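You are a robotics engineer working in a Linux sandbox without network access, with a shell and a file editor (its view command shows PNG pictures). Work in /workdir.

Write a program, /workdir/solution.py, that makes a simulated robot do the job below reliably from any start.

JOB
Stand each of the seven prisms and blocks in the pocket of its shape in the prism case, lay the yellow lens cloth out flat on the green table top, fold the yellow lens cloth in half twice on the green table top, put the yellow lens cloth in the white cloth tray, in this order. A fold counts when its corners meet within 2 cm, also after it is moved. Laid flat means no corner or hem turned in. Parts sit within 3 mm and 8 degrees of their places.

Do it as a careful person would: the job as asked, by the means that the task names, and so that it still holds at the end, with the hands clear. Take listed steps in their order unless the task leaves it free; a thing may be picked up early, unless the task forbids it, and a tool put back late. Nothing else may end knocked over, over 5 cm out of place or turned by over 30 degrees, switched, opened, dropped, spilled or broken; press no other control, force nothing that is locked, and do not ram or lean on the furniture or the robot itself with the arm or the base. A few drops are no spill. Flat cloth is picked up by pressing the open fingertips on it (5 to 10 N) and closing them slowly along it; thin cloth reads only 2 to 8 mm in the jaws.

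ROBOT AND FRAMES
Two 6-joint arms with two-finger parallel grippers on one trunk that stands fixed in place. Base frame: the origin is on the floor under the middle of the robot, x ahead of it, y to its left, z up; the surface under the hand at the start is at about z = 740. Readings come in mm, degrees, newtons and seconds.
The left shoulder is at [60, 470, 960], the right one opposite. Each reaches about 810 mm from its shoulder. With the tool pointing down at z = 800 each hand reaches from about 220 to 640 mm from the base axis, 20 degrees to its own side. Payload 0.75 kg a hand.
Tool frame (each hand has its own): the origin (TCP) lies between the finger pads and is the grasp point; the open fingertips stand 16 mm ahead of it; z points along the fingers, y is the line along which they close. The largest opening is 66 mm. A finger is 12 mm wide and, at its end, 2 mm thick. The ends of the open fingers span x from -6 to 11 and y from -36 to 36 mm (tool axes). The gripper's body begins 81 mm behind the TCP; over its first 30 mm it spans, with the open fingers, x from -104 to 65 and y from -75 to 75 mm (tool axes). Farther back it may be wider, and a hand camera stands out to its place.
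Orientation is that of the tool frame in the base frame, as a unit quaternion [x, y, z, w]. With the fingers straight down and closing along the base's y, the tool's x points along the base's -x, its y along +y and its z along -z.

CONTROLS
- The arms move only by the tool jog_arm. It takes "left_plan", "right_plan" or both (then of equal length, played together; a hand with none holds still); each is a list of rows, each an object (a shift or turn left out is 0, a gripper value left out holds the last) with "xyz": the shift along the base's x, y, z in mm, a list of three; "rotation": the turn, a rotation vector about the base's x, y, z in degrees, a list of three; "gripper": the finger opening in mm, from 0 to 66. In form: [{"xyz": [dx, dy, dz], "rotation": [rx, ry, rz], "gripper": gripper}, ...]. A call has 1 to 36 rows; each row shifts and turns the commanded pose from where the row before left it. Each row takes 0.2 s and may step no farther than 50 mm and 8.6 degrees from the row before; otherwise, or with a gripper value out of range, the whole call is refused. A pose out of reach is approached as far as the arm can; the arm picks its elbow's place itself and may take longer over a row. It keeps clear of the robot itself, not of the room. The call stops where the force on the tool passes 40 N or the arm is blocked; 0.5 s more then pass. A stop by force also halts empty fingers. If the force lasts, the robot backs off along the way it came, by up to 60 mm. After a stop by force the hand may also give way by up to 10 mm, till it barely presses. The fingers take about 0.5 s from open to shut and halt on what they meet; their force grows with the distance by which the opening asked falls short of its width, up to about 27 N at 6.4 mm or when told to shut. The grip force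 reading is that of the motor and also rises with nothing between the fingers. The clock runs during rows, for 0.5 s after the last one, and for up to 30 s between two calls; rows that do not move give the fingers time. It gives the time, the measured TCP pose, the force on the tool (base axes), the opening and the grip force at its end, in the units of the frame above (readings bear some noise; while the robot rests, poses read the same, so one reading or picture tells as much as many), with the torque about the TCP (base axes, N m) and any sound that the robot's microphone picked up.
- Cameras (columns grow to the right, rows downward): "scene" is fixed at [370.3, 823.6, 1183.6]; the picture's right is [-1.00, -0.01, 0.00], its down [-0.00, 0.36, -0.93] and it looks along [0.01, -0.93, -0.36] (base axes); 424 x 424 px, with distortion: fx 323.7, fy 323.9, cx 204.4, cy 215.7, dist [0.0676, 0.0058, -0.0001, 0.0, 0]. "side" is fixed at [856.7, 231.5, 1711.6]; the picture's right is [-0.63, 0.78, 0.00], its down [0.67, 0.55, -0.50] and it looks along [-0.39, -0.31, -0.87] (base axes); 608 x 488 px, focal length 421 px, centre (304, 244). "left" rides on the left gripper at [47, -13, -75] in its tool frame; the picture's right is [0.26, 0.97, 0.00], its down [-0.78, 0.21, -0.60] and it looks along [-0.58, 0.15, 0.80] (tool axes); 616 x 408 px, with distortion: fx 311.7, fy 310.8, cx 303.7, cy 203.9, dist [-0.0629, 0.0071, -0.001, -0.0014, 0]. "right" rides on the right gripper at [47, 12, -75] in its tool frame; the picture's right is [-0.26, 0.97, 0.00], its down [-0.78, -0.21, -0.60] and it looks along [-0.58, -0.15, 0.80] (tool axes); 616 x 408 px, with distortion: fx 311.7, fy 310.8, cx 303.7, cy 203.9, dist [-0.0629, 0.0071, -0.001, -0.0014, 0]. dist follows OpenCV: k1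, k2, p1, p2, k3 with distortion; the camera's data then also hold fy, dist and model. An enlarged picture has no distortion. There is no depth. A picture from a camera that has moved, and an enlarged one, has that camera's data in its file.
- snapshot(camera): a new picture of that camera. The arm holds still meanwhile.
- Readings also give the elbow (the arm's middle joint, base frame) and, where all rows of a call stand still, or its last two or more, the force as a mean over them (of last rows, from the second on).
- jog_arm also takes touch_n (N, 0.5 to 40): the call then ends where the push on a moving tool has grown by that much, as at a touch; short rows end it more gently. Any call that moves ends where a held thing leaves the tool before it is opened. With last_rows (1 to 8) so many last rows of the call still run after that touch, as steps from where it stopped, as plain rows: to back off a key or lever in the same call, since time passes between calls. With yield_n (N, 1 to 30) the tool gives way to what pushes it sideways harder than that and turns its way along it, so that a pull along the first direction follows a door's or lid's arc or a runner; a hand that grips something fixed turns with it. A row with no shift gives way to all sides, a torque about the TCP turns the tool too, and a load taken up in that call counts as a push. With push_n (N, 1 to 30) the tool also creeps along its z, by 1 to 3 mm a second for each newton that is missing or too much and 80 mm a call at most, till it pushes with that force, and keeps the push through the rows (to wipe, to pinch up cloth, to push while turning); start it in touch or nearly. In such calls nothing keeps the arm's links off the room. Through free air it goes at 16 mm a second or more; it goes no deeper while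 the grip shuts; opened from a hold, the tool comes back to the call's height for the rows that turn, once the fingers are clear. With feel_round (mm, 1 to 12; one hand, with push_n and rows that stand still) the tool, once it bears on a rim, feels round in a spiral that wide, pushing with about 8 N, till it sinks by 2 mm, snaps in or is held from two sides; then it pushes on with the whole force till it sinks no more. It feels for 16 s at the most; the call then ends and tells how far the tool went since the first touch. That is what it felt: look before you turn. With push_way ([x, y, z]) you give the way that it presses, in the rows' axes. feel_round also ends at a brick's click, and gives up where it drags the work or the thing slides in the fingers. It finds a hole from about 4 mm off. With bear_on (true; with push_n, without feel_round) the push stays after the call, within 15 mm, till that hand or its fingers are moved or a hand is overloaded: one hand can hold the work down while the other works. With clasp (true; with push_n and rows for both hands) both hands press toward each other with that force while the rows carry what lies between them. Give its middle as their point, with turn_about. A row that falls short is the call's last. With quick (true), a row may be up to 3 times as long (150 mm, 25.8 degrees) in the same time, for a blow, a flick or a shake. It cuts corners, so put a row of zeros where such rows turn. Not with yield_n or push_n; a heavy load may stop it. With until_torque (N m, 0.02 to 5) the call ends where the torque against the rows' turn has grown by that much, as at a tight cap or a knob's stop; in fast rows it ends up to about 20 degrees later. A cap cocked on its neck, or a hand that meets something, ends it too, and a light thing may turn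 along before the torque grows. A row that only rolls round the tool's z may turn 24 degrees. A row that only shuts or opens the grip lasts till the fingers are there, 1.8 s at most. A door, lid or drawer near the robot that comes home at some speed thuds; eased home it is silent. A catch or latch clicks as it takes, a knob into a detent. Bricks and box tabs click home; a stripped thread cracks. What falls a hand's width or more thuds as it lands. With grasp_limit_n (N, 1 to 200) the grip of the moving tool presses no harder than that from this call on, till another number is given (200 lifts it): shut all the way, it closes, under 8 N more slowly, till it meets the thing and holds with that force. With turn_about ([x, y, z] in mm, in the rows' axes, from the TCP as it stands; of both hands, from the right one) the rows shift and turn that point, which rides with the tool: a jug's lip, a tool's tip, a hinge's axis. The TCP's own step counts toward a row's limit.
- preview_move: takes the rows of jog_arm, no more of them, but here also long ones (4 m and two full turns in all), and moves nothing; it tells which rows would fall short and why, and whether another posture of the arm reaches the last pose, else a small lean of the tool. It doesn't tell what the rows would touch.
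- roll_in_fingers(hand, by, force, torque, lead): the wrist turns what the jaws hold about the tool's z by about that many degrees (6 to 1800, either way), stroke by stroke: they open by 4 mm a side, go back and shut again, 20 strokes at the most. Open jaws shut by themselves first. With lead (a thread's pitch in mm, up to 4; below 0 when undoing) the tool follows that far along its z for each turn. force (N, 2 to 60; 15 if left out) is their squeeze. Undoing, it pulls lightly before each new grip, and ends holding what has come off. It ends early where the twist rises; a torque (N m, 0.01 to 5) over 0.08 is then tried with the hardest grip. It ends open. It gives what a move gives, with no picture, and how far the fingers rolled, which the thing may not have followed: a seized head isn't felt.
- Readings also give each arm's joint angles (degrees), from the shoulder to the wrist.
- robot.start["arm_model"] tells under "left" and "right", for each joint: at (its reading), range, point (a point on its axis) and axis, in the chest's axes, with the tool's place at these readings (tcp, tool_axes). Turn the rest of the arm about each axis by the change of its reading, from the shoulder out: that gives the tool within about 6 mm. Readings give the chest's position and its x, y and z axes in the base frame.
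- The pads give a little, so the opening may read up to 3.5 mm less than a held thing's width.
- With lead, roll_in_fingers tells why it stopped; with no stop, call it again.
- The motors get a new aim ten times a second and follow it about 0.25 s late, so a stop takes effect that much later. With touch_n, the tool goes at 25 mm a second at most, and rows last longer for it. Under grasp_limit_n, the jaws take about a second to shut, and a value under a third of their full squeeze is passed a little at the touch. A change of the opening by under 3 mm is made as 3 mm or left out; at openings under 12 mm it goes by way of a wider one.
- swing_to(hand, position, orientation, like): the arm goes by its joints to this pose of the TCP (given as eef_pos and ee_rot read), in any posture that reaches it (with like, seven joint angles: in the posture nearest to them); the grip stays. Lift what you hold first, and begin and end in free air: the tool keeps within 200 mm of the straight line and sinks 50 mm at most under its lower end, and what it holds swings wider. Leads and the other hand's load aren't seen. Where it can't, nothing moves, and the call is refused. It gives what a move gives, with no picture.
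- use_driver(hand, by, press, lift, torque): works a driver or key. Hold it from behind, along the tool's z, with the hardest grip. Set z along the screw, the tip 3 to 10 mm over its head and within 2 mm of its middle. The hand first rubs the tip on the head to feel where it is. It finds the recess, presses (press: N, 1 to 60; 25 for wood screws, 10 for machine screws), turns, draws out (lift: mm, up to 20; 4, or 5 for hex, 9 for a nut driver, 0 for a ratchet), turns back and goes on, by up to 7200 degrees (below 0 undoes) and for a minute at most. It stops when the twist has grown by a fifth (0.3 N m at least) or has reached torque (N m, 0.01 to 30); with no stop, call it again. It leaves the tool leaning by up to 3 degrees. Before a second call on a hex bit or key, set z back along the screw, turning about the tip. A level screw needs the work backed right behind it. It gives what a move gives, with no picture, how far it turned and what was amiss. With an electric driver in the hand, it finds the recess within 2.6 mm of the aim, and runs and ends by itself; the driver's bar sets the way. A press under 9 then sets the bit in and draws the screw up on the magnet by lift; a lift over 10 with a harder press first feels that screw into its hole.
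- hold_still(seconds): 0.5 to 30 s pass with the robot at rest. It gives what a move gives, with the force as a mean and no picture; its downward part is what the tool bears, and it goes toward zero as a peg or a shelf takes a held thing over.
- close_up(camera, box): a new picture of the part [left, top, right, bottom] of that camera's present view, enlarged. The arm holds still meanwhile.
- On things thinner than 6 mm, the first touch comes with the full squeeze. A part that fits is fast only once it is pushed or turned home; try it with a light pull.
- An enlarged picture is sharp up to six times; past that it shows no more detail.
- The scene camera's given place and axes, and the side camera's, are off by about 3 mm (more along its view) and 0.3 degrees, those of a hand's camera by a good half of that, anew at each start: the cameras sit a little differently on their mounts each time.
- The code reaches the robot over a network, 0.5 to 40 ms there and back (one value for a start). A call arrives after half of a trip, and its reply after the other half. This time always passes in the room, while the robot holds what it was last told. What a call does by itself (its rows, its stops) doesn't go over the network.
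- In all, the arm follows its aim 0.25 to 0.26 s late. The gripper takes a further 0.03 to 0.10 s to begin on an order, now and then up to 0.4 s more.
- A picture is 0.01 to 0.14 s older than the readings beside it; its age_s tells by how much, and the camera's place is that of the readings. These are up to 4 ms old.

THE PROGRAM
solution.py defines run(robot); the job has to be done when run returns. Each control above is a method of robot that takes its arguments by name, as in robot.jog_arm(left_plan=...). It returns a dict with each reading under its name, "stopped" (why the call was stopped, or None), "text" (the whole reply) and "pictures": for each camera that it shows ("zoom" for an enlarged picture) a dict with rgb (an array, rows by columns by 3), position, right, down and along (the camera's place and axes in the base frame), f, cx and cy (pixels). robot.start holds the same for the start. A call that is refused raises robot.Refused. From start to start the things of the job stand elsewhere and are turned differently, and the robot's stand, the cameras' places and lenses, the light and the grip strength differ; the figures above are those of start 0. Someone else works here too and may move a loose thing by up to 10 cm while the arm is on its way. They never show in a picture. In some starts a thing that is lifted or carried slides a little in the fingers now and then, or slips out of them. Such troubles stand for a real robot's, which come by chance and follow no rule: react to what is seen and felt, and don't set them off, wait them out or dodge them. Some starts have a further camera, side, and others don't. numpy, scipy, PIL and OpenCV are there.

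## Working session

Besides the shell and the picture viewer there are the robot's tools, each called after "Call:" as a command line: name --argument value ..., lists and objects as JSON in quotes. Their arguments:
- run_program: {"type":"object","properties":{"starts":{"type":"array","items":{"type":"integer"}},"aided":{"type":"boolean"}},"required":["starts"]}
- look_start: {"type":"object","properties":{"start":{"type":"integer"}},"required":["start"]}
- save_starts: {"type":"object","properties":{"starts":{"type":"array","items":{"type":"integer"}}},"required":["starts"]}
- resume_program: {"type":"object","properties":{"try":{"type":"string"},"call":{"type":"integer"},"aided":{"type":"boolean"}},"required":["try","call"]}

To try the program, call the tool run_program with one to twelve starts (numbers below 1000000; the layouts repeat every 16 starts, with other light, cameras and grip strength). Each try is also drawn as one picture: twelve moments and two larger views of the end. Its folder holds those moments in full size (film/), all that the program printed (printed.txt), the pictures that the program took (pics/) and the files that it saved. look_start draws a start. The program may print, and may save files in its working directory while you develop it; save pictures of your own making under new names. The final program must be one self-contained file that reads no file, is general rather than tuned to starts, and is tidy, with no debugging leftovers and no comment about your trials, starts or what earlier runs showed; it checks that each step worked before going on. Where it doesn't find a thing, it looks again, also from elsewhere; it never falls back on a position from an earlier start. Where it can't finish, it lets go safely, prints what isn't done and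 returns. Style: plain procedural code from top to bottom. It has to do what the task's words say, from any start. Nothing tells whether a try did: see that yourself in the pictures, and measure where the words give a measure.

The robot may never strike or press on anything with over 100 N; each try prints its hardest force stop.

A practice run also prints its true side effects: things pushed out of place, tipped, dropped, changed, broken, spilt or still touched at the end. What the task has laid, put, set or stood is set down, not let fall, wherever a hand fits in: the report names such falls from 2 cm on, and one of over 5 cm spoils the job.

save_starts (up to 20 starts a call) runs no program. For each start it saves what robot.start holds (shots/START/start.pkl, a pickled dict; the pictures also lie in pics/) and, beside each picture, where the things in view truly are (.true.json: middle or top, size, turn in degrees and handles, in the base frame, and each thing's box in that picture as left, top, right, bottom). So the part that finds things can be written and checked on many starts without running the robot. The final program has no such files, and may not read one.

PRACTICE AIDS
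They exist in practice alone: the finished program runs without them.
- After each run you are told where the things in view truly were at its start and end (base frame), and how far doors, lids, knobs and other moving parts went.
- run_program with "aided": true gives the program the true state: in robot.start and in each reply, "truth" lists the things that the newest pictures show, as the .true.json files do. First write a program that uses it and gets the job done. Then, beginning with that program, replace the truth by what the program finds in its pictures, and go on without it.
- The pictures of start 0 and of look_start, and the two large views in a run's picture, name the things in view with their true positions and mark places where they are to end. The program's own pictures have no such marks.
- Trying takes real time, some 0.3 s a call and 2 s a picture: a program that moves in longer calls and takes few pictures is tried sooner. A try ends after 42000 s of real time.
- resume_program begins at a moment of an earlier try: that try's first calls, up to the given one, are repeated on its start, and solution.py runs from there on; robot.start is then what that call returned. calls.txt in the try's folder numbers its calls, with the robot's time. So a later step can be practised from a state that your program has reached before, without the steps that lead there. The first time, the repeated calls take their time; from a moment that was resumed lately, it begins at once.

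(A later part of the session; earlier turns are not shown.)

```bash
cd /workdir && cat src/70_cloth.py src/80_fold.py
```

```text
# ---------------------------------------------------------------- seeing the cloth and the tray

CLOTH_SIDE, TRAY_SIDE, TRAY_HEIGHT = 290.0, 210.0, 25.0
MAP_STEP = 2.0
MAP = grid_on((150, -800), (950, 600), MAP_STEP, TABLE_Z + 1.5)
SQUARE = np.array([[1.0, 1], [-1, 1], [-1, -1], [1, -1]]) / 2


def cloth_mask(view):
    r, g, b = np.moveaxis(cv2.GaussianBlur(view["rgb"], (0, 0), 0.6) + 4.0, -1, 0).clip(1.0)
    return (r * g > 3.0 * b * b) & (r > 0.9 * g) & (r < 1.55 * g) & (g > 35)


def largest_patch(mask):
    labels = ndimage.label(mask)[0]
    return ndimage.binary_fill_holes(labels == 1 + np.bincount(labels.ravel(), minlength=2)[1:].argmax())


def depth_in(region):
    """How far each cell of the map lies inside a region; below zero outside it."""
    inner, outer = (cv2.distanceTransform(part.astype(np.uint8), cv2.DIST_L2, 5) for part in (region, ~region))
    return (inner - outer - np.where(region, 0.5, -0.5)).clip(-500, 500) * MAP_STEP


def map_at(values, points):
    cells = (np.asarray(points, float)[..., :2] - MAP[0, 0, :2]) / MAP_STEP
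    return ndimage.map_coordinates(values, [cells[..., 1], cells[..., 0]], order=1, mode="nearest")


def region_of(polygon):
    cells = (np.asarray(polygon)[:, :2] - MAP[0, 0, :2]) / MAP_STEP * 16
    return cv2.fillPoly(np.zeros(MAP.shape[:2], np.uint8), [cells.round().astype(np.int32)], 1, shift=4) > 0


def outline_of(region):
    """Points round a region of the map, counter-clockwise and 2 mm apart."""
    contours = cv2.findContours(region.astype(np.uint8), cv2.RETR_EXTERNAL, cv2.CHAIN_APPROX_NONE)[0]
    line = max(contours, key=len)[::-1, 0] * MAP_STEP + MAP[0, 0, :2]
    line = ndimage.gaussian_filter1d(line, 0.8, axis=0, mode="wrap")
    line = np.r_[line, line[:1]]
    marks = np.r_[0.0, np.cumsum(np.linalg.norm(np.diff(line, axis=0), axis=1))]
    return np.array([np.interp(np.arange(0.0, marks[-1] - 1.0, 2.0), marks, axis) for axis in line.T]).T


def rectangle(place, length, width):
    """The corners of a level rectangle round a pose, counter-clockwise from its far left one."""
    return apply(place, np.c_[SQUARE * [length, width], np.zeros(4)])


def swing_all(goals, floor=TABLE_Z + 70.0, grip=66.0):
    """Take hands through free air to their joints, together."""
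    tracks = {hand: swing_track(hand, q, floor, ()) for hand, q in goals.items()}
    follow(pace(tracks, 45.0), {hand: [grip] for hand in goals})
    return all(gap(tool(hand), tool_at(hand, q))[0] < 15.0 or swing(hand, q, floor) for hand, q in goals.items())


def rest(hand):
    return posture_for(hand, (world[hand]["shoulder"] + [280.0, 0.0, 60.0], pointing(0.0, 15.0)))


def step_aside(hands):
    for hand in hands:
        if np.abs(world[hand]["q"] - rest(hand)).max() > 5.0:
            swing(hand, rest(hand))


def reach_to(hand, point):
    return np.linalg.norm(np.asarray(point)[..., :2] - world[hand]["shoulder"][:2], axis=-1)


def watch(spot):
    """Pictures of a spot of the table from high above, taken by the hands that are near enough."""
    target, goals = lifted(spot, TABLE_Z), {}
    near = sorted(HANDS, key=lambda hand: reach_to(hand, target))
    near = near if reach_to(near[1], target) <= 770.0 else near[:1]
    for hand in near:
        outward = heading(target - world[hand]["shoulder"])
        options = (viewpoint(hand, target, distance, sight_line(outward, tilt), (305, 95 + 50 * len(near)), outward)
                   for distance, tilt in ((510.0, 18.0), (460.0, 5.0), (435.0, -8.0), (380.0, -15.0)))
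        goals[hand] = next((q for q in options if q is not None), None)
    near = [hand for hand in near if goals[hand] is not None]
    if len(near) == 2 and apart({hand: {"q": q, "pose": tool_at(hand, q), "gape": 66.0} for hand, q in goals.items()}) < 30.0:
        near = near[:1]
    swing_all({hand: goals[hand] if hand in near else rest(hand) for hand in HANDS})
    return [look(hand) for hand in near]


def chart(views):
    """Maps of the cloth, of the bare table and of all that the views show."""
    yellow, seen = share_seen(views, [cloth_mask(view) for view in views], MAP)
    green = share_seen(views, [table_and_glass(view)[0] for view in views], MAP)[0]
    return largest_patch(yellow > np.maximum(0.3, 1.1 * green)), green > 0.3, seen > 0.5


def see_cloth():
    """The cloth's outline, from as many views as it takes to see all of it; None if it is nowhere on the table."""
    views, spot, outline = [], world["cloth"], None
    elsewhere = [(450, -50), (520, -380), (520, 250), (680, -250), (420, -600), (420, 550)]
    for _ in range(7):
        views += watch(spot)
        cloth, _, seen = chart(views)
        if cloth.sum() * MAP_STEP ** 2 < 5000.0:
            spot = elsewhere[0]
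            elsewhere = elsewhere[1:] + [spot]
            continue
        outline, world["cloth"] = outline_of(cloth), MAP[cloth].mean(axis=0)
        cut = outline[map_at(depth_in(seen), outline) < 3.0]
        if len(cut) < 3:
            break
        spot = cut[np.linalg.norm(cut - spot[:2], axis=1).argmax()]
    return outline


def area_of(outline):
    return cv2.contourArea(outline.astype(np.float32))


def four_corners(outline, out):
    """An outline's corners as a rectangle's, counter-clockwise from the far left one as seen along the heading `out`."""
    yaw = out + wrap(cv2.minAreaRect(outline.astype(np.float32))[2] - out, 90.0)
    return [{"at": outline[(outline @ bearing(yaw + angle)[:2]).argmax()], "inward": yaw + angle + 180.0, "angle": 90.0}
            for angle in (45.0, 135.0, 225.0, 315.0)]


def shape_of(outline, corners):
    """The lengths of the left, near, right and far side between four corners, and how far the outline strays from them."""
    points = np.array([corner["at"] for corner in corners])
    stray = max(abs(cv2.pointPolygonTest(points.astype(np.float32), point, True)) for point in outline.tolist())
    return np.linalg.norm(np.roll(points, -1, axis=0) - points, axis=1), stray


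def quadrangle(outline, out):
    """Where straight lines along an outline's four sides meet, counter-clockwise from the far left as seen along `out`."""
    ends, lines = np.array([corner["at"] for corner in four_corners(outline, out)]), []
    for first, last in zip(ends, np.roll(ends, -1, axis=0)):
        length, along = np.linalg.norm(last - first), unit(last - first)
        x, y = np.array([along, [-along[1], along[0]]]) @ (outline - (first + last) / 2).T
        own = (np.abs(x) < 0.5 * length - 14.0) & (np.abs(y) < 35.0)
        dx, dy, *point = cv2.fitLine((outline[own] if own.sum() > 5 else np.array([first, last])).astype(np.float32),
                                     cv2.DIST_HUBER, 1.5, 0.01, 0.01).ravel()
        lines.append([-dy, dx, dy * point[0] - dx * point[1]])
    meetings = np.cross(np.roll(lines, 1, axis=0), lines)
    return meetings[:, :2] / (meetings[:, 2:] + 1e-9)


def on_side(quad, side, share=0.5):
    """A spot on the left, near, right or far side (0 to 3) of a quadrangle, described like a corner."""
    first, last = quad[side], quad[(side + 1) % 4]
    return {"at": first + share * (last - first), "inward": heading(last - first) + 90.0, "angle": 180.0, "square": True}


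def frame_of(spot):
    return lifted(spot["at"], TABLE_Z), turn(2, spot["inward"])


def sides_of(quad):
    return np.linalg.norm(np.roll(quad, -1, axis=0) - quad, axis=1)


def displacement(points, normals, views, reach):
    """The motion on the table that lays points of the cloth's outline on its border with the green in the views, and
    by how much most of them fit it then."""
    offsets, pivot, slopes, misses = np.arange(-reach - 9.0, reach + 9.1), points.mean(axis=0), [], []
    for view in views:
        pixels = project(view, points[:, None] + offsets[:, None] * normals[:, None] + 1.5 * UP)
        yellow, green = (sample(mask & ~finger_mask(view), pixels) for mask in (cloth_mask(view), table_and_glass(view)[0]))
        step = ndimage.correlate1d(yellow, np.array([1.0, 1, 1, 0, -1, -1, -1]) / 3, axis=1)
        found, height = strongest_step((step * (np.roll(green, -6, axis=1) > 0.5))[:, 9:-9], offsets[9:-9])
        slopes.append(np.c_[normals[:, :2], np.radians(np.cross(points - pivot, normals)[:, 2])][height > 0.6])
        misses.append(found[height > 0.6])
    slopes, misses, prior = np.concatenate(slopes), np.concatenate(misses), np.diag([0.01, 0.01, 0.5])
    step = robust_step(slopes, misses, 2.0, prior, robust_step(slopes, misses, reach / 4.0, prior)[0])[0]
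    R, misfit = turn(2, step[2]), np.percentile(np.abs(misses - slopes @ step), 85) if len(misses) > 12 else reach
    log("   displacement", step, len(misses), len(points), misfit)
    return (pivot + lifted(step, 0.0) - R @ pivot, R), misfit


def find_tray(views):
    """The pose of the tray's floor, by matching a white square on the green; None if the views do not show it."""
    greens = [table_and_glass(view)[0] for view in views]
    whites = [(view["rgb"].min(axis=2) > 85) & ~green & ~cloth_mask(view) for view, green in zip(views, greens)]
    white, green = (share_seen(views, masks, MAP + (TRAY_HEIGHT - 4.0) * UP)[0] for masks in (whites, greens))
    evidence, half, best = np.float32(white * (MAP[..., 0] > 200.0) - green), 90, (0.0, None)
    for yaw in np.arange(-45.0, 45.0, 1.5):
        pattern = np.zeros((2 * half + 1, 2 * half + 1), np.float32)
        for side, value in ((TRAY_SIDE + 40.0, -1.0), (TRAY_SIDE, 1.0), (TRAY_SIDE - 70.0, 0.3)):
            corners = (SQUARE @ turn(2, yaw)[:2, :2].T * side / MAP_STEP + half) * 16
            cv2.fillPoly(pattern, [corners.round().astype(np.int32)], value, shift=4)
        _, score, _, (x, y) = cv2.minMaxLoc(cv2.filter2D(evidence, -1, pattern / np.abs(pattern).sum()))
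        if score > best[0]:
            best = (score, (lifted(MAP[y, x], TABLE_Z + 3.0), turn(2, yaw)))
    return best[1] if best[0] > 0.4 else None


def corners_along(outline):
    """The convex corners of an outline, each with its place, inward bisector and angle."""
    def angles(reach):
        ahead, behind = np.roll(outline, -reach, axis=0) - outline, np.roll(outline, reach, axis=0) - outline
        return np.degrees(np.arctan2(behind[:, 1], behind[:, 0]) - np.arctan2(ahead[:, 1], ahead[:, 0])) % 360, ahead

    wide, ahead = angles(14)
    fine = angles(6)[0]
    blunt = wide + fine
    peaks = np.flatnonzero((blunt == ndimage.minimum_filter1d(blunt, 21, mode="wrap")) & (wide < 150))
    return [{"at": outline[k], "inward": heading(ahead[k]) + wide[k] / 2, "angle": wide[k],
             "doubt": abs(wide[k] - 92.0) + 0.7 * abs(fine[k] - 98.0)} for k in peaks]


def choose_strip_place(room):
    """The point a little to the right at which the cloth has room when it is folded once."""
    rim = along_outline(SQUARE * [CLOTH_SIDE / 2, CLOTH_SIDE], 20.0, 0.0)[0]
    return min((np.array([358.0, y, TABLE_Z]) for y in range(-60, -201, -10)),
               key=lambda point: 5.0 * max(0.0, 32.0 - map_at(room, point + rim[rim[:, 1] > 0]).min()) - point[1])


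def choose_place(room):
    """The pose at which the flat cloth has room on the table, within reach of both hands."""
    clear = depth_in(~region_of(rectangle(world["case"], *2 * CASE_HALF[:2])))
    middles, best = grid_on((380, -200), (520, 100), 5.0, TABLE_Z).reshape(-1, 1, 3), (np.inf, None)
    for yaw in range(-30, 31, 5):
        corners = rectangle((np.zeros(3), turn(2, yaw)), 295.0, 295.0)
        rim = middles + along_outline(corners[:, :2], 20.0, 0.0)[0]
        nearest = map_at(clear, rim).min(axis=1)
        cost = 2.0 * (18.0 - map_at(room, rim).min(axis=1)).clip(0) + 0.4 * abs(yaw)
        cost += 3.0 * (25.0 - nearest).clip(0) + 0.4 * (55.0 - nearest).clip(0)
        cost += 0.3 * (20.0 - map_at(clear, rim + 60.0 * bearing(yaw)).min(axis=1)).clip(0)
        cost += 3.0 * (270.0 - rim[..., 0].min(axis=1)).clip(0)
        for hand, own in zip(HANDS, (corners[:2], corners[2:])):
            reach = reach_to(hand, middles + own).max(axis=1)
            cost += 0.1 * (reach - 560.0).clip(0) + 0.4 * (reach - 670.0).clip(0) + 10.0 * (reach - 715.0).clip(0)
        best = min(best, (cost.min(), (middles[cost.argmin(), 0], turn(2, yaw))), key=lambda option: option[0])
    return best[1]


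# ---------------------------------------------------------------- handling the cloth

TIP = np.array([0.0, 0.0, 16.0])
# Ways to pinch a corner. A nip and a scrape have one fingertip on the cloth and plough the corner up to it with the
# other; the wider scrape takes all layers. Their tries, in order: the opening, how far inside the corner its middle
# lies, and how much lower the outer fingertip is, to stay on the table.
CLOTH_PINCHES = {"nip": [(32.0, 9.0, 1.0), (36.0, 14.0, 1.0), (32.0, 23.0, 0.0)],
                 1: [(40.0, 13.0, 0.7), (44.0, 17.0, 1.1), (40.0, 27.0, 0.0)],
                 2: [(50.0, 14.0, 1.8), (52.0, 16.0, 1.8), (54.0, 19.0, 1.4)],
                 4: [(58.0, 19.0, 3.6), (62.0, 22.0, 3.6), (62.0, 24.0, 3.0)]}


def tip(hand):
    return apply(tool(hand), TIP)


def tip_pose(point, yaw, lean):
    """The pose that puts the lower part of the fingertips on a point."""
    R = pointing(yaw, lean)
    return point + UP * 6.0 * abs(R[2, 0]) + np.clip(lean / 6.0, -4.0, 4.0) * bearing(yaw) - R @ TIP, R


def effort(hand, pose):
    """Joints for a pose and how awkward they are; (None, inf) out of reach."""
    q = posture_for(hand, pose)
    if q is None:
        return None, np.inf
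    beyond = np.array([q[1] - 60.0, 48.0 - q[2], abs(q[3]), 40.0 - q[4], abs(q[5]) - 100.0]).clip(0)
    return q, beyond @ [2.0, 1.5, 0.1, 1.0, 0.3]


def arm_points(hand, q):
    """Points on a hand's body and its forearm."""
    pose, (_, elbow, wrist) = tool_at(hand, q), chain(hand, q)
    forearm = [box_corners(point, [25.0] * 3) for point in np.linspace(wrist, elbow, 6)]
    return np.concatenate([apply(pose, BODY_CORNERS), apply(pose, BODY[:, 0]), [apply(pose, TIP)], *forearm])


def apart(ways):
    """How much room both hands leave each other in these stances."""
    for hand, way in ways.items():
        if "points" not in way:
            way["points"] = arm_points(hand, way["q"])
    return min(clearance(ways[a]["pose"], ways[a]["gape"], ways[b]["points"]) for a, b in (HANDS, HANDS[::-1]))


def things():
    """Points on the tray's rim, on the case and on the prisms."""
    rim = along_outline(SQUARE * TRAY_SIDE, 6.0, 0.0)[0]
    return np.concatenate([apply(world["tray"], rim + z * UP) for z in (8.0, TRAY_HEIGHT - 3.0)] + [obstacles(None)])


def stances(hand, options, gape=0.0):
    """From (point, yaw, lean, cost), the ways in which a hand can have its fingertips there; the best first."""
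    ways, points = [], things()
    for point, yaw, lean, cost in options:
        pose = tip_pose(point, yaw, lean)
        q, awkward = effort(hand, pose)
        if q is not None:
            room = clearance(pose, gape, points[np.abs(points - pose[0]).max(axis=1) < 170.0])
            cost += awkward + 0.25 * abs(lean - 15.0) + 3.0 * max(0.0, 14.0 - room)
< truncated lines 298-311 >
... yaw):
    """The heading from the outer finger to the inner one."""
    return corner["inward"] + wrap(yaw + 90.0 - corner["inward"], 180.0)


def pinch_point(corner, depth):
    return lifted(corner["at"], TABLE_Z) + depth * bearing(corner["inward"])


def hover_joints(hand, way):
    """Joints that hold a hand over its stance, so that its camera has the spot in plain view; None out of reach."""
    for back, rise in ((35.0, 70.0), (15.0, 55.0), (0.0, 40.0)):
        point = way["point"] + rise * UP - (back + 0.85 * rise * np.tan(np.radians(way["lean"]))) * bearing(way["yaw"])
        q = joints_for(hand, tip_pose(point, way["yaw"], way["lean"]), way["q"], 0.5)
        if q is not None:
            return q
    return None


def pinch_stances(hand, corner, kinds, penalty=lambda yaw: 0.0):
    """Stances for pinching a corner in these ways; `penalty` weighs the hand's heading."""
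    found = []
    for kind in kinds:
        gape, depth, drop = CLOTH_PINCHES[kind][0]
        spread = (-20, -10, 0, 10, 20) if corner.get("square") else range(-45, 46, 15)
        options = [(pinch_point(corner, depth), yaw, lean, 0.1 * abs(off) + penalty(yaw))
                   for off, side, lean in itertools.product(spread, (-90, 90), (-30, -15, 0, 15, 30, 40, 47))
                   for yaw in [wrap(corner["inward"] + off + side)]]
        for way in stances(hand, options, gape)[:45]:
            way.update(kind=kind, corner=corner, hover=hover_joints(hand, way))
            way["cost"] += effort(hand, pinch_pose(way, -6.0, drop))[1] - effort(hand, way["pose"])[1]
            found += [way] * bool(way["hover"] is not None and way["cost"] < np.inf)
    return sorted(found, key=lambda way: way["cost"])


def has_cloth(hand):
    return 0.8 < opening(hand) < 14.0


def sharpened(corner, view):
    """A corner as a close view shows it, but no farther off, as a raised one seems to be; None if it is not there."""
    cloth, _, seen = chart([view])
    outline = outline_of(cloth) if cloth.any() else np.zeros((0, 2))
    outline = outline[(np.linalg.norm(outline - corner["at"], axis=1) < 28.0) & (map_at(depth_in(seen), outline) > 3.0)]
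    if len(outline) < 8:
        return None
    away = np.linalg.norm(outline - corner["at"], axis=1)
    depth = outline @ bearing(corner["inward"])[:2] + 0.2 * away if corner["angle"] < 140.0 else away
    found, sight = outline[depth.argmin()], unit(corner["at"] - view["pose"][0][:2])
    if corner.get("square"):
        inward = bearing(corner["inward"])[:2]
        off = np.median((outline - corner["at"]) @ inward)
        return dict(corner, at=corner["at"] + np.clip(off, -5.0, 5.0) * inward) if abs(off) < 13.0 else None
    return dict(corner, at=found - max(0.0, (found - corner["at"]) @ sight - 3.0) * sight)


def inspect(chosen):
    """Take the hands over their stances, and give the corners as seen from there; None if one is not found."""
    swing_all({hand: way["hover"] for hand, way in chosen.items()}, TABLE_Z + 65.0)
    corners = {hand: sharpened(way["corner"], look(hand)) for hand, way in chosen.items()}
    return None if None in corners.values() else corners


def roll_for(way, drop, gape):
    """The turn that makes the outer fingertip lower than the inner one by `drop`."""
    return np.degrees(drop / np.maximum(gape, 14.0))[..., None] * bearing(closing_way(way["corner"], way["yaw"]) - 90.0)


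def pinch_pose(way, height, drop):
    """A stance's pose at a height, rolled so that the outer fingertip is the lower one."""
    position, R = tip_pose(way["point"] + height * UP, way["yaw"], way["lean"])
    rolled = to_matrix(roll_for(way, drop, way["gape"])) @ R
    return position + (R - rolled) @ TIP + way["gape"] / 2 * abs(rolled[2, 1]) * UP, rolled


def level_off(hand, way):
    """Rock a pressing hand on its open fingertips, and leave it so that both bear. Gives how much lower the outer one is."""
    def heights():
        across = tool(hand)[1][:, 1]
        half = opening(hand) / 2 * across[2] * np.sign(across @ bearing(way["corner"]["inward"]))
        return tip(hand)[2] + np.array([-half, half])

    def rock(drop):
        roll = roll_for(way, drop - np.diff(heights())[0], opening(hand))
        rub(hand, [{"rotation": (roll / 3).tolist()}] * 3, 7.0, turn_about=(tool(hand)[1] @ TIP).tolist())
        return heights()

    inner, outer = rock(way["drop"] - 1.6)[1], rock(way["drop"] + 2.2)[0]
    drop = float(np.clip(inner - outer - 0.2, way["drop"] - 1.2, way["drop"] + 1.8))
    log("   level", way["drop"], inner - outer, np.diff(rock(drop)), heights() - [outer, inner])
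    return drop


def rub(hand, rows, force, **options):
    """Play rows while the hand presses down."""
    plan = {hand + "_plan": [{}, {}] + rows + [{}]}
    take_readings(world["robot"].jog_arm(push_n=force, push_way=[0, 0, -1], **plan, **options))


def press_and_close(chosen):
    """Press the open fingertips on the cloth's corners and close them slowly."""
    def poses(height):
        return {hand: pinch_pose(way, height, way["drop"]) for hand, way in chosen.items()}

    high = {hand: shifted(pose, -0.5 * chosen[hand]["lean"] * bearing(chosen[hand]["yaw"])) for hand, pose in poses(42.0).items()}
    move({hand: [high[hand], pose] for hand, pose in poses(13.0).items()}, 15.0, {hand: way["gape"] for hand, way in chosen.items()})
    settle(poses(8.0), 1.5, 2)
    if max(gap(tool(hand), pose)[0] for hand, pose in poses(8.0).items()) > 15.0:
        return
    move({hand: [pose] for hand, pose in poses(-2.0).items()}, 4.0)
    for hand, way in chosen.items():
        if way["kind"] in (2, 4):
            way["drop"] = level_off(hand, way)
        way["touch"] = lifted(tip(hand), TABLE_Z) + opening(hand) / 2 * bearing(closing_way(way["corner"], way["yaw"]))
    for _ in range(5):
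        plans, rows = {}, int(max(opening(hand) for hand in chosen) / 4.0) + 1
        for hand, way in chosen.items():
            left = opening(hand) * (opening(hand) > 6.0)
            step = left / rows / 2 * bearing(closing_way(way["corner"], way["yaw"]))
            gapes = np.linspace(left, 0.0, rows + 1)
            plans[hand + "_plan"] = [{"gripper": left}] + [
                {"gripper": float(gape), "xyz": step.tolist(), "rotation": roll.tolist()}
                for gape, roll in zip(gapes[1:], np.diff(roll_for(way, way["drop"], gapes), axis=0))] + [{}, {}]
        reply = take_readings(world["robot"].jog_arm(push_n=7.0, push_way=[0, 0, -1], **plans))
        if not reply["stopped"] and all(opening(hand) < 6.0 or reply[hand + "_gripper_force"] > 12.0 for hand in chosen):
            break
    if any(opening(hand) > 3.5 and world["readings"][hand + "_gripper_force"] < 12.0 for hand in chosen):
        log("EARLY", opening("left"), opening("right"))
        set_grips({hand: 0.0 for hand in chosen}, 3)


def release(hands, gape=24.0):
    """Open the fingers a little and lift them off the cloth."""
    set_grips({hand: gape for hand in hands}, 3)
    move({hand: [shifted(tool(hand), 25.0 * UP - 25.0 * tool(hand)[1][:, 2])] for hand in hands}, 10.0)


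def pinch(chosen):
    """Pinch up the cloth at these stances, deeper where a hand misses. Tells whether all hands have got it."""
    empty = dict(chosen)
    for attempt in range(3):
        corners = inspect(empty)
        if corners is None:
            break
        for hand, way in empty.items():
            gape, depth, drop = CLOTH_PINCHES[way["kind"]][attempt]
            way.update(corner=corners[hand], point=pinch_point(corners[hand], depth), gape=gape, depth=depth, drop=drop)
            world[hand]["stance"] = way
        press_and_close(empty)
        empty = {hand: way for hand, way in empty.items() if not has_cloth(hand) or opening(hand) < 1.25}
        if not empty:
            return True
        release(empty)
    if len(empty) < len(chosen):
        release([hand for hand in chosen if hand not in empty])
    return False


def plan_way(ways, yaws, start):
    """Poses that lead the fingertips through points, near the headings wished for, with the hands leaning as their
    reach needs. Gives them and the last stances, or None."""
    poses, last = {hand: [] for hand in ways}, start
    for k in range(len(next(iter(ways.values())))):
        choices = {}
        for hand, way in ways.items():
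            yaw, lean, most = last[hand]["yaw"], last[hand]["lean"], min(47.0 + 0.4 * (way[k][2] - TABLE_Z), 85.0)
            choices[hand] = stances(hand, [
                (way[k], yaw + spin, min(lean + tilt, most), 0.15 * (abs(spin) + abs(tilt)) + 0.4 * abs(wrap(yaw + spin - yaws[hand][k])))
                for spin in (-80, -50, -30, -15, -5, 0, 5, 15, 30, 50, 80) for tilt in (-40, -25, -10, 0, 10, 25, 40)
                if -36.0 < lean + tilt <= most + 10.0])
        last = next(joint_stances(choices), None)
        if last is None:
            return None
        for hand, way in last.items():
            poses[hand].append(way["pose"])
    return poses, last


def lead(ways, yaws, speed=25.0):
    """Lead the fingertips through points. Tells whether they got through, still holding the cloth."""
    plan = plan_way(ways, yaws, {hand: world[hand]["stance"] for hand in ways})
    if plan is None or not all(has_cloth(hand) for hand in ways):
        return False
    for hand in ways:
        world[hand]["stance"] = plan[1][hand]
    return move(plan[0], speed) and all(has_cloth(hand) for hand in ways)


def bar():
    """Middle, heading from right to left, and length of the line between the fingertips of both hands."""
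    line = tip("left") - tip("right")
    return (tip("left") + tip("right")) / 2, heading(line), np.linalg.norm(line)


def lead_bar(steps, speed=25.0):
    """Lead the line between the fingertips through steps like those of bar(); the hands turn with it."""
    ways = {hand: [middle + side * length * bearing(angle) for middle, angle, length in steps]
            for hand, side in zip(HANDS, (0.5, -0.5))}
    return lead(ways, {hand: [angle + world[hand]["to bar"] for _, angle, _ in steps] for hand in HANDS}, speed)


def stretch(middle, angle, length, most):
    """Draw the hands apart till the cloth holds them back. Gives the length at which it is just taut."""
    while length < most and lead_bar([(middle, angle, length + 9.0)], 10.0):
        length += 9.0
        taut = bar()[2]
        if taut < length - 6.0:
            lead_bar([(middle, angle, 2 * taut - length - 6.0)], 10.0)
            return taut - 6.0
    return length


def draping(end, out, hang, room=np.inf):
    """The fingertips' way down that trails a hanging cloth onto the table, to lie from `end` along `out`."""
    steps = hang * np.array([(1.34, 1.2), (1.22, 1.03), (0.97, 0.88), (0.6, 0.55), (0.25, 0.2), (0.08, 0.04), (0, 0)])
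    return [np.maximum(end + min(x, room) * out + (z + 7.0) * UP, [205.0, -np.inf, 0.0]) for x, z in steps]


def lay_down(end, out, across, hang, most=0.0, slack=6.0):
    """Lift the cloth by both hands, draw it taut up to the length `most`, and trail it onto the table.

    Gives the distance between the hands, or None if it went wrong.
    """
    (middle, angle, length), way = bar(), draping(end, out, hang)
    for hand in HANDS:
        world[hand]["to bar"] = world[hand]["stance"]["yaw"] - angle
    top = lifted(end + 0.7 * hang * out, way[0][2])
    rise = [(lifted(middle + t * (top - middle), TABLE_Z + z * (top[2] - TABLE_Z)), angle + t * wrap(across - angle),
             length - slack) for t, z in ((0.0, 0.15), (0.05, 0.4), (0.2, 0.7), (0.45, 0.9), (0.7, 1.0), (1.0, 1.0))]
    if not lead_bar(rise):
        return None
    length = stretch(top, across, length - slack, most)
    return length if lead_bar([(point, across, length) for point in way]) else None


def trail(hand, way, yaws):
    """Lift the cloth by one hand till it hangs free, and trail it down this way. Tells whether it went well."""
    first = tip(hand)
    rise = [lifted(first + t * (way[0] - first), TABLE_Z + z * (way[0][2] - TABLE_Z))
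            for t, z in ((0.0, 0.13), (0.0, 0.4), (0.1, 0.65), (0.3, 0.9), (0.7, 1.0))]
    return lead({hand: rise + way}, {hand: np.interp(range(len(rise + way)), (1, len(rise)), yaws)})


def trail_across(hand, place):
    """Trail the cloth along a free strip of the table that both hands reach. Gives its direction, or None."""
    blocked, lanes, shoulder = cKDTree(things()[things()[:, 0] > 200.0, :2]), [], world[hand]["shoulder"]
    for angle, x, y in itertools.product(range(0, 360, 15), (-30, 0, 30, 60), range(-90, 91, 30)):
        out = bearing(angle)
        lane = place[0] + [x, y, 0.0] + np.outer(np.linspace(-190.0, 190.0, 17), out)
        cost = (130.0 - blocked.query(lane[:, :2])[0].min()).clip(0) + 4.0 * (265.0 - lane[:, 0].min()).clip(0)
        reach = np.linalg.norm([(lane[0] - shoulder)[:2], (draping(lane[0], out, 360.0)[0] - shoulder)[:2]], axis=1)
        cost += 1.5 * (reach - [680.0, 720.0]).clip(0).sum() + 0.3 * abs(lane[8, 1]) + 0.3 * abs(abs(out[1]) * 100.0 - 70.0)
        lanes.append((cost, lane[0], out))
    for _, end, out in sorted(lanes, key=lambda lane: lane[0])[:12:2]:
        if trail(hand, draping(end, out, 360.0), [heading(end - shoulder)] * 2):
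            return out
    return None


def put_down(place):
    """Set down whatever the hands still hold, and let go of it."""
    holding = [hand for hand in HANDS if has_cloth(hand)]
    if holding and tip(holding[-1])[2] > TABLE_Z + 30.0:
        hand = max(holding, key=opening)
        other, holding = HANDS[hand == "left"], [hand]
        release([other], 66.0)
        swing(other, rest(other))
        if trail_across(hand, place) is None and has_cloth(hand):
            outward = heading(place[0] - world[hand]["shoulder"])
            low = stances(hand, [(place[0] + 20.0 * UP - back * bearing(outward), outward, lean, back)
                                 for lean in (0, 15, 30, 45) for back in (0.0, 60.0, 120.0)])
            if low:
                swing(hand, low[0]["q"], TABLE_Z + 200.0, 25.0)
    if holding:
        release(holding)


def push_tray(travel):
    """Slide the tray to the right or to the left, with the open right fingers at the middle of its side."""
    middle, way = world["tray"][0], world["tray"][1][:, 1] * np.sign(travel[1])
    first, last = (lifted(point - TRAY_SIDE / 2 * way, TABLE_Z + 8.0) for point in (middle - 28.0 * way, middle + travel - 11.0 * way))
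    points = (first + 60.0 * UP, first, first + 17.0 * way, last, last - 15.0 * way + 60.0 * UP)
    for lean, side in itertools.product((0, 15, -15, 30), (0, 180)):
        poses = [tip_pose(point, heading(way) + side, lean) for point in points]
        joints = [posture_for("right", pose) for pose in poses]
        if all(q is not None for q in joints) and np.ptp(joints, axis=0).max() < 75.0:
            return swing("right", joints[0], grip=60.0) and all(move({"right": [pose]}, 12.0) for pose in poses[1:])
    return False
```

```bash
cd /workdir && cat src/87_folds.py
```

```text
# ---------------------------------------------------------------- folding the cloth

def side_stances(quad, side, shares, layers):
    """Stances for pinching so many layers at a side of the cloth, each hand at its share of that side; or None."""
    spots = {hand: on_side(quad, side, share) for hand, share in shares.items()}
    return next(joint_stances({
        hand: pinch_stances(hand, spot, [layers], lambda yaw: 0.5 * abs(wrap(yaw + 90.0 - spot["inward"], 180.0)))
        for hand, spot in spots.items()}), None)


def cost_of(chosen):
    return np.inf if chosen is None else sum(way["cost"] for way in chosen.values())


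def grab(chosen, hem):
    """Pinch a side of the cloth at these stances.

    Gives the middle of the holds, as a point in the frame of the spot `hem`; None if the hands did not get them.
    """
    if chosen is None:
        return None
    spots = {hand: way["corner"]["at"] for hand, way in chosen.items()}
    step_aside(hand for hand in HANDS if hand not in chosen)
    if not pinch(chosen):
        return None
    held = {hand: apply(inverse(frame_of(hem)), way["touch"] - lifted(way["corner"]["at"] - spots[hand], 0.0))
            for hand, way in chosen.items()}
    middle = np.mean(list(held.values()), axis=0)
    for hand, point in held.items():
        world[hand]["hold"] = point - middle + 3.0 * unit(point - middle), frame_of(hem)[1].T @ tool(hand)[1]
    return middle


def tilted(point, R):
    """The pose that puts the lower part of the shut fingertips on a point."""
    return point + UP * (6.0 * abs(R[2, 0]) + 3.0 * abs(R[2, 1])) - R @ TIP, R


def holding_stances(hand, point, R, last):
    """Stances with the fingertips on a point that stray little from the orientation R and from the joints `last`."""
    ways, points, outward = [], things(), heading(point - world[hand]["shoulder"])
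    points, height = points[np.abs(points - point).max(axis=1) < 190.0], point[2] - TABLE_Z
    for twist, lean, roll in itertools.product((0, -12, 12, -25, 25, -40, 40), (-30, -15, 0, 10, 20, 30, 45, 60), (0, -20, 20)):
        pose = tilted(point, to_matrix(roll * bearing(outward) - lean * bearing(outward + 90.0)) @ turn(2, twist) @ R)
        q, awkward = effort(hand, pose)
        if q is None or apply(pose, BODY_CORNERS)[:, 2].min() < TABLE_Z + 12.0:
            continue
        room = clearance(pose, 0.0, points)
        if room > 4.0 and pose[1][2, 2] < np.interp(height, (10.0, 120.0), (-0.66, -0.1)):
            cost = 0.5 * abs(twist) + np.interp(height, (20.0, 200.0), (0.35, 0.12)) * np.hypot(lean, roll)
            cost += 0.6 * awkward + 3.0 * max(0.0, 14.0 - room) + 0.08 * np.abs(q - last)[3:].sum()
            ways.append({"cost": cost, "gape": 0.0, "pose": pose, "q": q})
    return sorted(ways, key=lambda way: way["cost"])


def convey(hands, steps, speed=25.0):
    """Lead the held side of the cloth through steps, each the middle of the holds and the side's inward heading.

    Tells whether the hands got through, still holding it.
    """
    poses, last = {hand: [] for hand in hands}, world
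    for middle, inward in steps:
        frame = middle, turn(2, inward)
        last = next(joint_stances({
            hand: holding_stances(hand, *compose(frame, world[hand]["hold"]), last[hand]["q"])
            for hand in hands}), None)
        if last is None:
            log("NO WAY", middle, inward)
            return False
        for hand in hands:
            poses[hand].append(last[hand]["pose"])
    for hand in hands:
        world[hand]["stance"] = dict(world[hand]["stance"], pose=poses[hand][-1])
    return all(map(has_cloth, hands)) and move(poses, speed) and all(map(has_cloth, hands))


def rising(first, top, headings):
    """Steps from the table at `first` up to the point `top`, turning from one heading to another."""
    return [(lifted(first + t * (top - first), TABLE_Z + z * (top[2] - TABLE_Z)), headings[0] + t * wrap(np.diff(headings)[0]))
            for t, z in ((0.0, 0.14), (0.05, 0.45), (0.2, 0.8), (0.5, 0.97), (1.0, 1.0))]


def open_toward(hands, way, gape):
    """Settle at the end of a way and open, so that only the fingers on the side `way` move."""
    settle({hand: world[hand]["stance"]["pose"] for hand in hands}, 1.5, 2)
    probe("down", hands)
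    plans = {}
    for hand in hands:
        across = tool(hand)[1][:, 1]
        step = across * np.sign(across @ way) * (gape - opening(hand)) / 12
        plans[hand + "_plan"] = [{"gripper": float(g), "xyz": step.tolist()} for g in np.linspace(opening(hand), gape, 7)[1:]] + [{}]
    take_readings(world["robot"].jog_arm(**plans))


def slide_off(hands, shifts):
    return move({hand: [shifted(tool(hand), shift) for shift in shifts] for hand in hands}, 10.0)


def bear_on(point, yaws, gape, travel=np.zeros(3)):
    """Set the fingertips of the hand that suits best on the cloth, with reach left for a travel. Gives the hand or None."""
    point, best = lifted(point, TABLE_Z + 2.0), (np.inf, None, None)
    for hand in HANDS:
        for way in stances(hand, [(point, yaw, lean, 0.1 * abs(lean)) for yaw in yaws for lean in (-15, 0, 15, 30, 40)], 60.0):
            cost = way["cost"] + max(effort(hand, shifted(way["pose"], shift))[1] for shift in (travel, 45.0 * UP))
            cost += 0.03 * reach_to(hand, point) + 0.03 * np.abs(way["q"] - world[hand]["q"]).max()
            best = min(best, (cost, hand, way["pose"]), key=lambda option: option[0])
    _, hand, pose = best
    if hand is None:
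        return None
    step_aside([HANDS[hand == "left"]])
    swing(hand, posture_for(hand, shifted(pose, 45.0 * UP)), TABLE_Z + 45.0, grip=gape)
    move({hand: [shifted(pose, 10.0 * UP)]}, 12.0)
    return hand if move({hand: [shifted(pose, -1.0 * UP)]}, 4.0) else None


def crease(quad, side, shares):
    """Press the open fingertips on spots along a fold, so that it lasts."""
    for share in shares:
        spot = on_side(quad, side, share)
        hand = bear_on(pinch_point(spot, 5.0), (spot["inward"], spot["inward"] + 180.0), 46.0)
        if hand:
            rub(hand, [{}], 7.0)
            slide_off([hand], [35.0 * UP])


def unroll(point, out):
    """Turn a hem forward: one fingertip holds the cloth at a point while the other strokes it along `out`."""
    hand = bear_on(point, (heading(out) + 90.0, heading(out) - 90.0), 3.0, 80.0 * out)
    if hand:
        probe("pressed", [hand])
        step = {"xyz": (2.55 * out).tolist(), "rotation": (0.3 * np.cross(out, UP)).tolist()}
        rub(hand, [dict(step, gripper=float(gape)) for gape in np.linspace(3.0, 64.0, 13)[1:]], 4.0)
        probe("opened", [hand])
        slide_off([hand], [6.0 * UP, 9.0 * UP + 40.0 * out, 40.0 * UP + 50.0 * out])


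def drag(point, travel):
    """Slide the cloth along the table under the fingertips."""
    hand = bear_on(point, range(-90, 91, 15), 40.0, travel)
    if hand:
        rub(hand, [{"xyz": (travel / 10).tolist()}] * 10, 3.0)
        slide_off([hand], [40.0 * UP])
        world["cloth"] = world["cloth"] + travel


def see_quadrangle():
    """The cloth's outline and its quadrangle, seen from above; two times None if there is none."""
    outline = see_cloth()
    return outline, None if outline is None else quadrangle(outline, 0.0)


def measures(quad, outline, depth, length):
    """Tells whether the cloth is a rectangle of about this depth, ahead of the robot, and this length."""
    excess = sides_of(quad) - [depth, length, depth, length]
    stray = shape_of(outline, [{"at": corner} for corner in quad])[1]
    log("MEASURES", sides_of(quad).round(), round(stray))
    return excess.min() > -22.0 and excess.max() < 18.0 and stray < 18.0


def fold_once(quad):
    """Hang the flat cloth by a hem, trail half of it onto the table and lay the other half back on it.

    Gives the side on which the hems lie, or None if the hands did not get through with it.
    """
    width = sides_of(quad)[[1, 3]].mean()
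    options = {side: side_stances(quad, side, dict(zip(HANDS[::2 - side], (45.0 / width, 1.0 - 45.0 / width))), 1)
               for side in (1, 3)}
    side = min(options, key=lambda side: cost_of(options[side]) + 8.0 * side)
    log("fold once", side, [cost_of(c) for c in options.values()], quad.round().tolist())
    hem = on_side(quad, side)
    bite = grab(options[side], hem)
    if bite is None:
        return None
    out, hang, world["cloth"] = (2 - side) * bearing(0.0), CLOTH_SIDE - bite[0], world["strip place"]
    aim = world["cloth"] - CLOTH_SIDE / 4 * out, turn(2, heading(out))
    way = [(apply(aim, hang * np.array([x, 0.0, z])) + 7.0 * UP, heading(out))
           for x, z in ((-0.2, 1.16), (-0.12, 1.04), (0.12, 0.9), (0.37, 0.68), (0.57, 0.45))]
    up = rising(apply(frame_of(hem), bite), apply(aim, hang * np.array([0.1, 0.0, 1.19])), (hem["inward"], heading(out)))
    rim, tangents = along_outline(SQUARE * [70.0, width] + [35.0, 0.0], 5.0, 10.0)
    rim, normals = rim[rim[:, 0] < 65.0], np.cross(tangents, UP)[rim[:, 0] < 65.0]

    def free_hem(guess, reach):
        probe("look", [])
        motion, misfit = displacement(apply(guess, rim), normals @ guess[1].T, [look(hand) for hand in HANDS], reach)
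        return compose(motion, guess), misfit

    def lay_on(goal, steps):
        return convey(HANDS, [(apply(goal, bite + [x - 3.0, 0.0, z]), heading(goal[1][:, 0])) for x, z in steps], 18.0)

    for steps in (up + way[:1], way[-2::-1], way[-2::-1]):
        if not (convey(HANDS, steps) and convey(HANDS, way[1:])):
            return None
        goal, misfit = free_hem(aim, 45.0)
        if misfit < 3.5:
            break
    if not (lay_on(goal, ((88, 95), (47, 55))) and lay_on(free_hem(goal, 12.0)[0], ((18, 26), (0, 12), (0, 7)))):
        return None
    open_toward(HANDS, -out, 36.0)
    slide_off(HANDS, [10.0 * UP, 35.0 * UP])
    return side


def arc(first, last, angles):
    """Points of the upright half circle from one point of the table to another."""
    middle, half = (first + last) / 2, (last - first) / 2
    return [middle - x * half + (0.95 * z * np.linalg.norm(half) + 9.0) * UP for x, z, _ in map(bearing, angles)]


def fold_again(quad, outline, open_side):
    """Lay the right end of the folded strip on its left end. Tells whether the hand got through with it."""
    hem, ends = on_side(quad, 2), [lifted(quad[k % 4], TABLE_Z) for k in (open_side, open_side + 1)]
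    moved, goal = sorted(ends, key=lambda corner: corner[1])
    bite = grab(side_stances(quad, 2, {"right": 0.5}, 2), hem)
    if bite is None:
        return False
    out, first = unit(goal - moved), apply(frame_of(hem), bite)
    last = first + ((moved + goal - 2 * first) @ out) * out
    rim, tangents = np.c_[outline, np.full(len(outline), TABLE_Z)], np.roll(outline, -4, axis=0) - np.roll(outline, 4, axis=0)
    near = (goal - rim) @ out < 60.0
    rim, normals = rim[near], np.cross(unit(np.c_[tangents, np.zeros(len(rim))]), UP)[near]
    for reach, angles in ((30.0, (12, 30, 50, 70, 90, 110, 130)), (14.0, (145, 160)), (0.0, (170, 180))):
        if not convey(["right"], [(point, hem["inward"]) for point in arc(first, last, angles)], 18.0):
            return False
        if reach:
            probe("look", [])
            crept = displacement(rim, normals, [look("right")], reach)[0]
            first, last, goal, rim = (apply(crept, points) for points in (first, last, goal, rim))
            out, normals = crept[1] @ out, normals @ crept[1].T
    open_toward(["right"], out, 20.0)
    probe("opened", ["right"])
    slide_off(["right"], [20.0 * UP, 50.0 * UP])
    probe("released", ["right"])
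    world["cloth"] = (goal + last) / 2 - 50.0 * out
    return True


def layers_stay(hem):
    """Tells whether the left camera sees cloth on the table under a side that the right hand has lifted."""
    zone = apply(frame_of(hem), grid_on((22, -36), (50, 37), 3.0, 1.0))
    q = viewpoint("left", zone.mean(axis=(0, 1)), 320.0, sight_line(hem["inward"], 62.0))
    if q is None or not swing("left", q):
        return False
    world["tag"] = "film:under"
    view = look("left", box_corners(zone.mean(axis=(0, 1)) + 30.0 * UP, [90.0, 60.0, 50.0]))
    world["tag"] = None
    share = sample(cloth_mask(view), project(view, zone)).mean()
    log("   under", share, view["pose"][0])
    return share > 0.4


def stow(quad):
    """Lift the packet by all its layers at its left side, and lay it into the tray. Tells whether the hand got through."""
    tray, hem, length = world["tray"], on_side(quad, 0), sides_of(quad)[[1, 3]].mean()
    bite = grab(side_stances(quad, 0, {"right": 0.5}, 4), hem)
    if bite is None:
        return False
    inward = hem["inward"] + wrap(heading(tray[1][:, 0]) - hem["inward"], 90.0)
    goal, hang = (tray[0] - length / 2 * bearing(inward), turn(2, inward)), length - bite[0]

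    def page_turn(frame):
        hold, out = apply(frame, bite), frame[1][:, 0]
        points = arc(hold, hold + 2 * hang * out, (0, 12, 30, 50, 70))
        return [(point, heading(out)) for point in points + [lifted(points[-1], TABLE_Z + hang + 62.0)]]

    up, down = page_turn(frame_of(hem)), page_turn(goal)[::-1]
    if not convey(["right"], up[1:4], 15.0):
        return False
    probe("lifted", ["right"])
    whole = not layers_stay(hem)
    way = up[4:] + down if whole else up[2::-1]
    if not convey(["right"], way, 16.0):
        return False
    open_toward(["right"], -bearing(way[-1][1]), 36.0)
    slide_off(["right"], [15.0 * UP, 50.0 * UP])
    world["cloth"] = way[-1][0]
    return whole
```

```bash
cd /workdir && cat src/88_job.py src/90_start.py dev/cj.py dev/mk.sh dev/e62.py dev/e63.py
```

```text
def see_tray():
    """Find the tray anew, where it was or elsewhere. Tells whether it was found."""
    views = []
    for spot in (world["tray"][0], (420, -250), (420, -500), (420, 30)):
        views += watch(spot)
        found = find_tray(views)
        if found:
            world["tray"] = found
            return True
    return False


def shift_tray(travel):
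    """Push the tray along the table, and keep count of how far it has been pushed."""
    before = world["tray"]
    step_aside(["left"])
    push_tray(travel)
    world["tray"] = shifted(before, travel)
    see_tray()
    error = world["tray"][0] - before[0] - travel
    log("tray", world["tray"][0], heading(world["tray"][1][:, 0]), error)
    world["pushed"] = world["pushed"] + travel + error


def clear_place():
    """Push the tray aside and choose a place for the flat cloth. Tells whether the tray was found."""
    views = watch((420, -350)) + watch((420, 30))
    cloth, green, seen = chart(views)
    world.update(pushed=np.zeros(3), tray=find_tray(views),
                 cloth=MAP[cloth].mean(axis=0) if cloth.any() else np.array([580.0, -300.0, TABLE_Z]))
    if world["tray"] is None:
        world["tray"] = np.array([420.0, -400.0, TABLE_Z]), np.eye(3)
        if not see_tray():
            return False
    vacated = region_of(rectangle(world["tray"], TRAY_SIDE + 50.0, TRAY_SIDE + 50.0))
    room = depth_in(ndimage.binary_closing(green | cloth | vacated | ~seen, np.ones((3, 3))))
    world["place"], world["strip place"] = choose_place(room), choose_strip_place(room)
    log("place", world["strip place"], world["place"][0], heading(world["place"][1][:, 0]), "tray", world["tray"][0], heading(world["tray"][1][:, 0]))
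    make_room()
    return True


def make_room():
    """Push the tray to the right of the places of the cloth, if it does not stand there."""
    border = min(rectangle(world["place"], CLOTH_SIDE, CLOTH_SIDE)[:, 1].min(), world["strip place"][1] - 160.0) - 35.0
    for _ in range(3):
        x, excess = world["tray"][0][0], rectangle(world["tray"], TRAY_SIDE, TRAY_SIDE)[:, 1].max() - border
        if excess > 12.0:
            shift_tray(np.array([np.clip(x, 370.0, 420.0) - x, -excess, 0.0]))


def make_strip():
    outline = spread_cloth()
    if outline is None:
        return "laying the cloth flat"
    result("flat")
    checkpoint("flat")
    world["open side"] = fold_once(quadrangle(outline, heading(world["place"][1][:, 0])))
    if world["open side"] is None:
        return "the first fold"
    outline, quad = see_quadrangle()
    result("fold1")
    if outline is None or not measures(quad, outline, CLOTH_SIDE / 2, CLOTH_SIDE):
        return "the first fold"
    crease(quad, 4 - world["open side"], (0.13, 0.38, 0.62, 0.87))
    return None


def make_packet():
    checkpoint("strip")
    outline, quad = see_quadrangle()
    result("creased1")
    if outline is None or not measures(quad, outline, CLOTH_SIDE / 2, CLOTH_SIDE):
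        return "the first fold"
    if not fold_again(quad, outline, world["open side"]):
        return "the second fold"
    outline, quad = see_quadrangle()
    result("fold2")
    if outline is None or not measures(quad, outline, CLOTH_SIDE / 2, CLOTH_SIDE / 2):
        return "the second fold"
    crease(quad, 2, (0.27, 0.73))
    checkpoint("collar")
    spot = on_side(quad, 0, 0.5 + 0.14 * (2 - world["open side"]))
    unroll(pinch_point(spot, 92.0), -bearing(spot["inward"]))
    return None


def stow_packet():
    checkpoint("packet")
    see_tray()
    make_room()
    for _ in range(5):
        outline, quad = see_quadrangle()
        result("creased2")
        if outline is None or not measures(quad, outline, CLOTH_SIDE / 2, CLOTH_SIDE / 2):
            return "the second fold"
        excess = reach_to("right", on_side(quad, 0)["at"]) - 510.0
        if excess > 25.0:
            drag(quad.mean(axis=0), 1.2 * excess * bearing(-90.0))
        elif stow(quad):
            break
    else:
        return "putting the cloth in the tray"
    outline, quad = see_quadrangle()
    result("stowed")
    checkpoint("stowed")
    measures(quad, outline, CLOTH_SIDE / 2, CLOTH_SIDE / 2)
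    return None


def fold_and_stow():
    """One go at the cloth, from whatever state it is in. Gives the step that failed, or None."""
    return make_strip() or make_packet() or stow_packet()


# ---------------------------------------------------------------- the job

def wake_up(robot):
    start = robot.start
    world.update(robot=robot, sightings=[], stay=0, case=None, loose={}, seated={}, missed=[],
                 lenses={camera: as_view(picture) for camera, picture in start["pictures"].items()})
    for hand in HANDS:
        shoulder = np.array(start["arm_model"][hand]["point"][1]) + [0.0, 0.0, start["chest position"][2]]
        world[hand] = {"shoulder": shoulder, "calibration": np.zeros(len(CALIBRATION_SPREAD)), "slack": np.zeros(6)}
        world[hand]["q"] = read_joints(hand, start)
        world[hand]["mount"] = compose(inverse(tool(hand)), world["lenses"][hand]["pose"])
    take_readings(start)
trace('calibrate_arm','pinch','lay_down','push_tray','trail','grab','drag','fold_once','fold_again','stow',args=0)
def TC(): return np.array(TRUTH['yellow lens cloth']['own_corners'])
def own():
    t=TRUTH.get('yellow lens cloth'); return t and (np.array(t['own_corners']).astype(int).tolist(),t['lies_open'],t['top_z'])
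_pw=plan_way
def plan_way(*a):
    r=_pw(*a)
    if r is None: log('NO PLAN',_short(list(a[0].values())[0]))
    return r
_sc=see_cloth
def see_cloth():
    world['tag']='watch'; o=_sc(); world['tag']=None
    if o is not None:
        sides,stray=shape_of(o,four_corners(o,0.)); log('SEE area',area_of(o)/9e4,sides.round(),stray,own())
    return o
_insp=inspect
def inspect(ch):
    world['tag']='hover'; r=_insp(ch); world['tag']=None
    log(' inspect',{h[0]:(w['corner']['at'].round().tolist(),r and r[h]['at'].round().tolist(),round(w['yaw']),w['lean'],round(w['cost'])) for h,w in ch.items()}); return r
_pc=press_and_close
def press_and_close(ch):
    T=TC() if TRUTH else np.zeros((4,3)); _pc(ch)
    for h,w in ch.items():
        d=np.linalg.norm(T[:,:2]-w['corner']['at'],axis=1); k=d.argmin(); R=turn(2,-w['corner']['inward']); c=lifted(w['corner']['at'],TABLE_Z)
        log('PINCH',h[0],w['kind'],int(w['depth']),'off %d lean %d ang %d r %d'%(wrap(w['yaw']+90-w['corner']['inward'],180),w['lean'],w['corner']['angle'],reach_to(h,c)),'k%d d%d z%d'%(k,d[k],T[k,2]-741),'open',opening(h),'touch',(R@(w.get('touch',c)-c))[:2].round(),'pin',(R@(tip(h)-c))[:2].round())
PROBE=[True]
def probe(tag,hands):
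    if not PROBE[0]: return
    world['tag']='film:'+tag
    for h in hands: look(h)
    if tag!='look': look('scene',box_corners(lifted(TC().mean(0),770),[130,160,40]))
    world['tag']='film:look' if tag=='look' else None
    if tag!='look': log('  probe',tag,TC().astype(int).tolist(),{h[0]:(tip(h).round().astype(int).tolist(),opening(h)) for h in hands})
_disp=displacement
def displacement(*a):
    world['tag']=None; r=_disp(*a); VIEWS[-1]['fit']=(a[0],apply(r[0],a[0])); log('   true',TC().astype(int).tolist()); return r
def result(tag):
    if not TRUTH: return
    T=TC(); D=np.linalg.norm(T[:,None]-T[None],axis=2); VIEWS[-1]['result']=tag
    log('RES',tag,'max %.0f'%D.max(),['%d/%d: %+.0f %+.0f %+.0f'%(i,j,*(T[i]-T[j])) for i in range(4) for j in range(i) if D[i,j]<80])
def prepare(robot):
    wake_up(robot); locate_case(); swing('right',rest('right'),grip=66.)
    calibrate_arm('left',['left']); swing('left',rest('left')); calibrate_arm('right',['left','right'])
    for n in OUTLINES:
        if n in TRUTH: world['loose'][n]=(np.array(TRUTH[n]['centre']),np.eye(3))
    clear_place(); checkpoint('cal')
def cloth_job(f=None):
    r=(f or fold_and_stow)(); log('FAILED',r); print(r)
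    if r: put_down(world['place'])
    if abs(world['pushed'][1])>15: see_tray(); shift_tray(-world['pushed']); log('pushed',world['pushed'])
    result('end')
def run(robot): dev_run(robot,main)
#!/bin/bash
cd /workdir; cat src/*.py dev/hooks.py dev/trace.py "$@" > solution.py; python3 -m py_compile solution.py
def main(robot):
    resume(robot); world['pushed']=np.array([0,-108.,0]); world['strip place']=np.array([358.,np.clip(world['place'][0][1]+80,-130,-60),740]); see_tray(); make_room(); cloth_job()
def main(robot):
    resume(robot); cloth_job(stow_packet)
```

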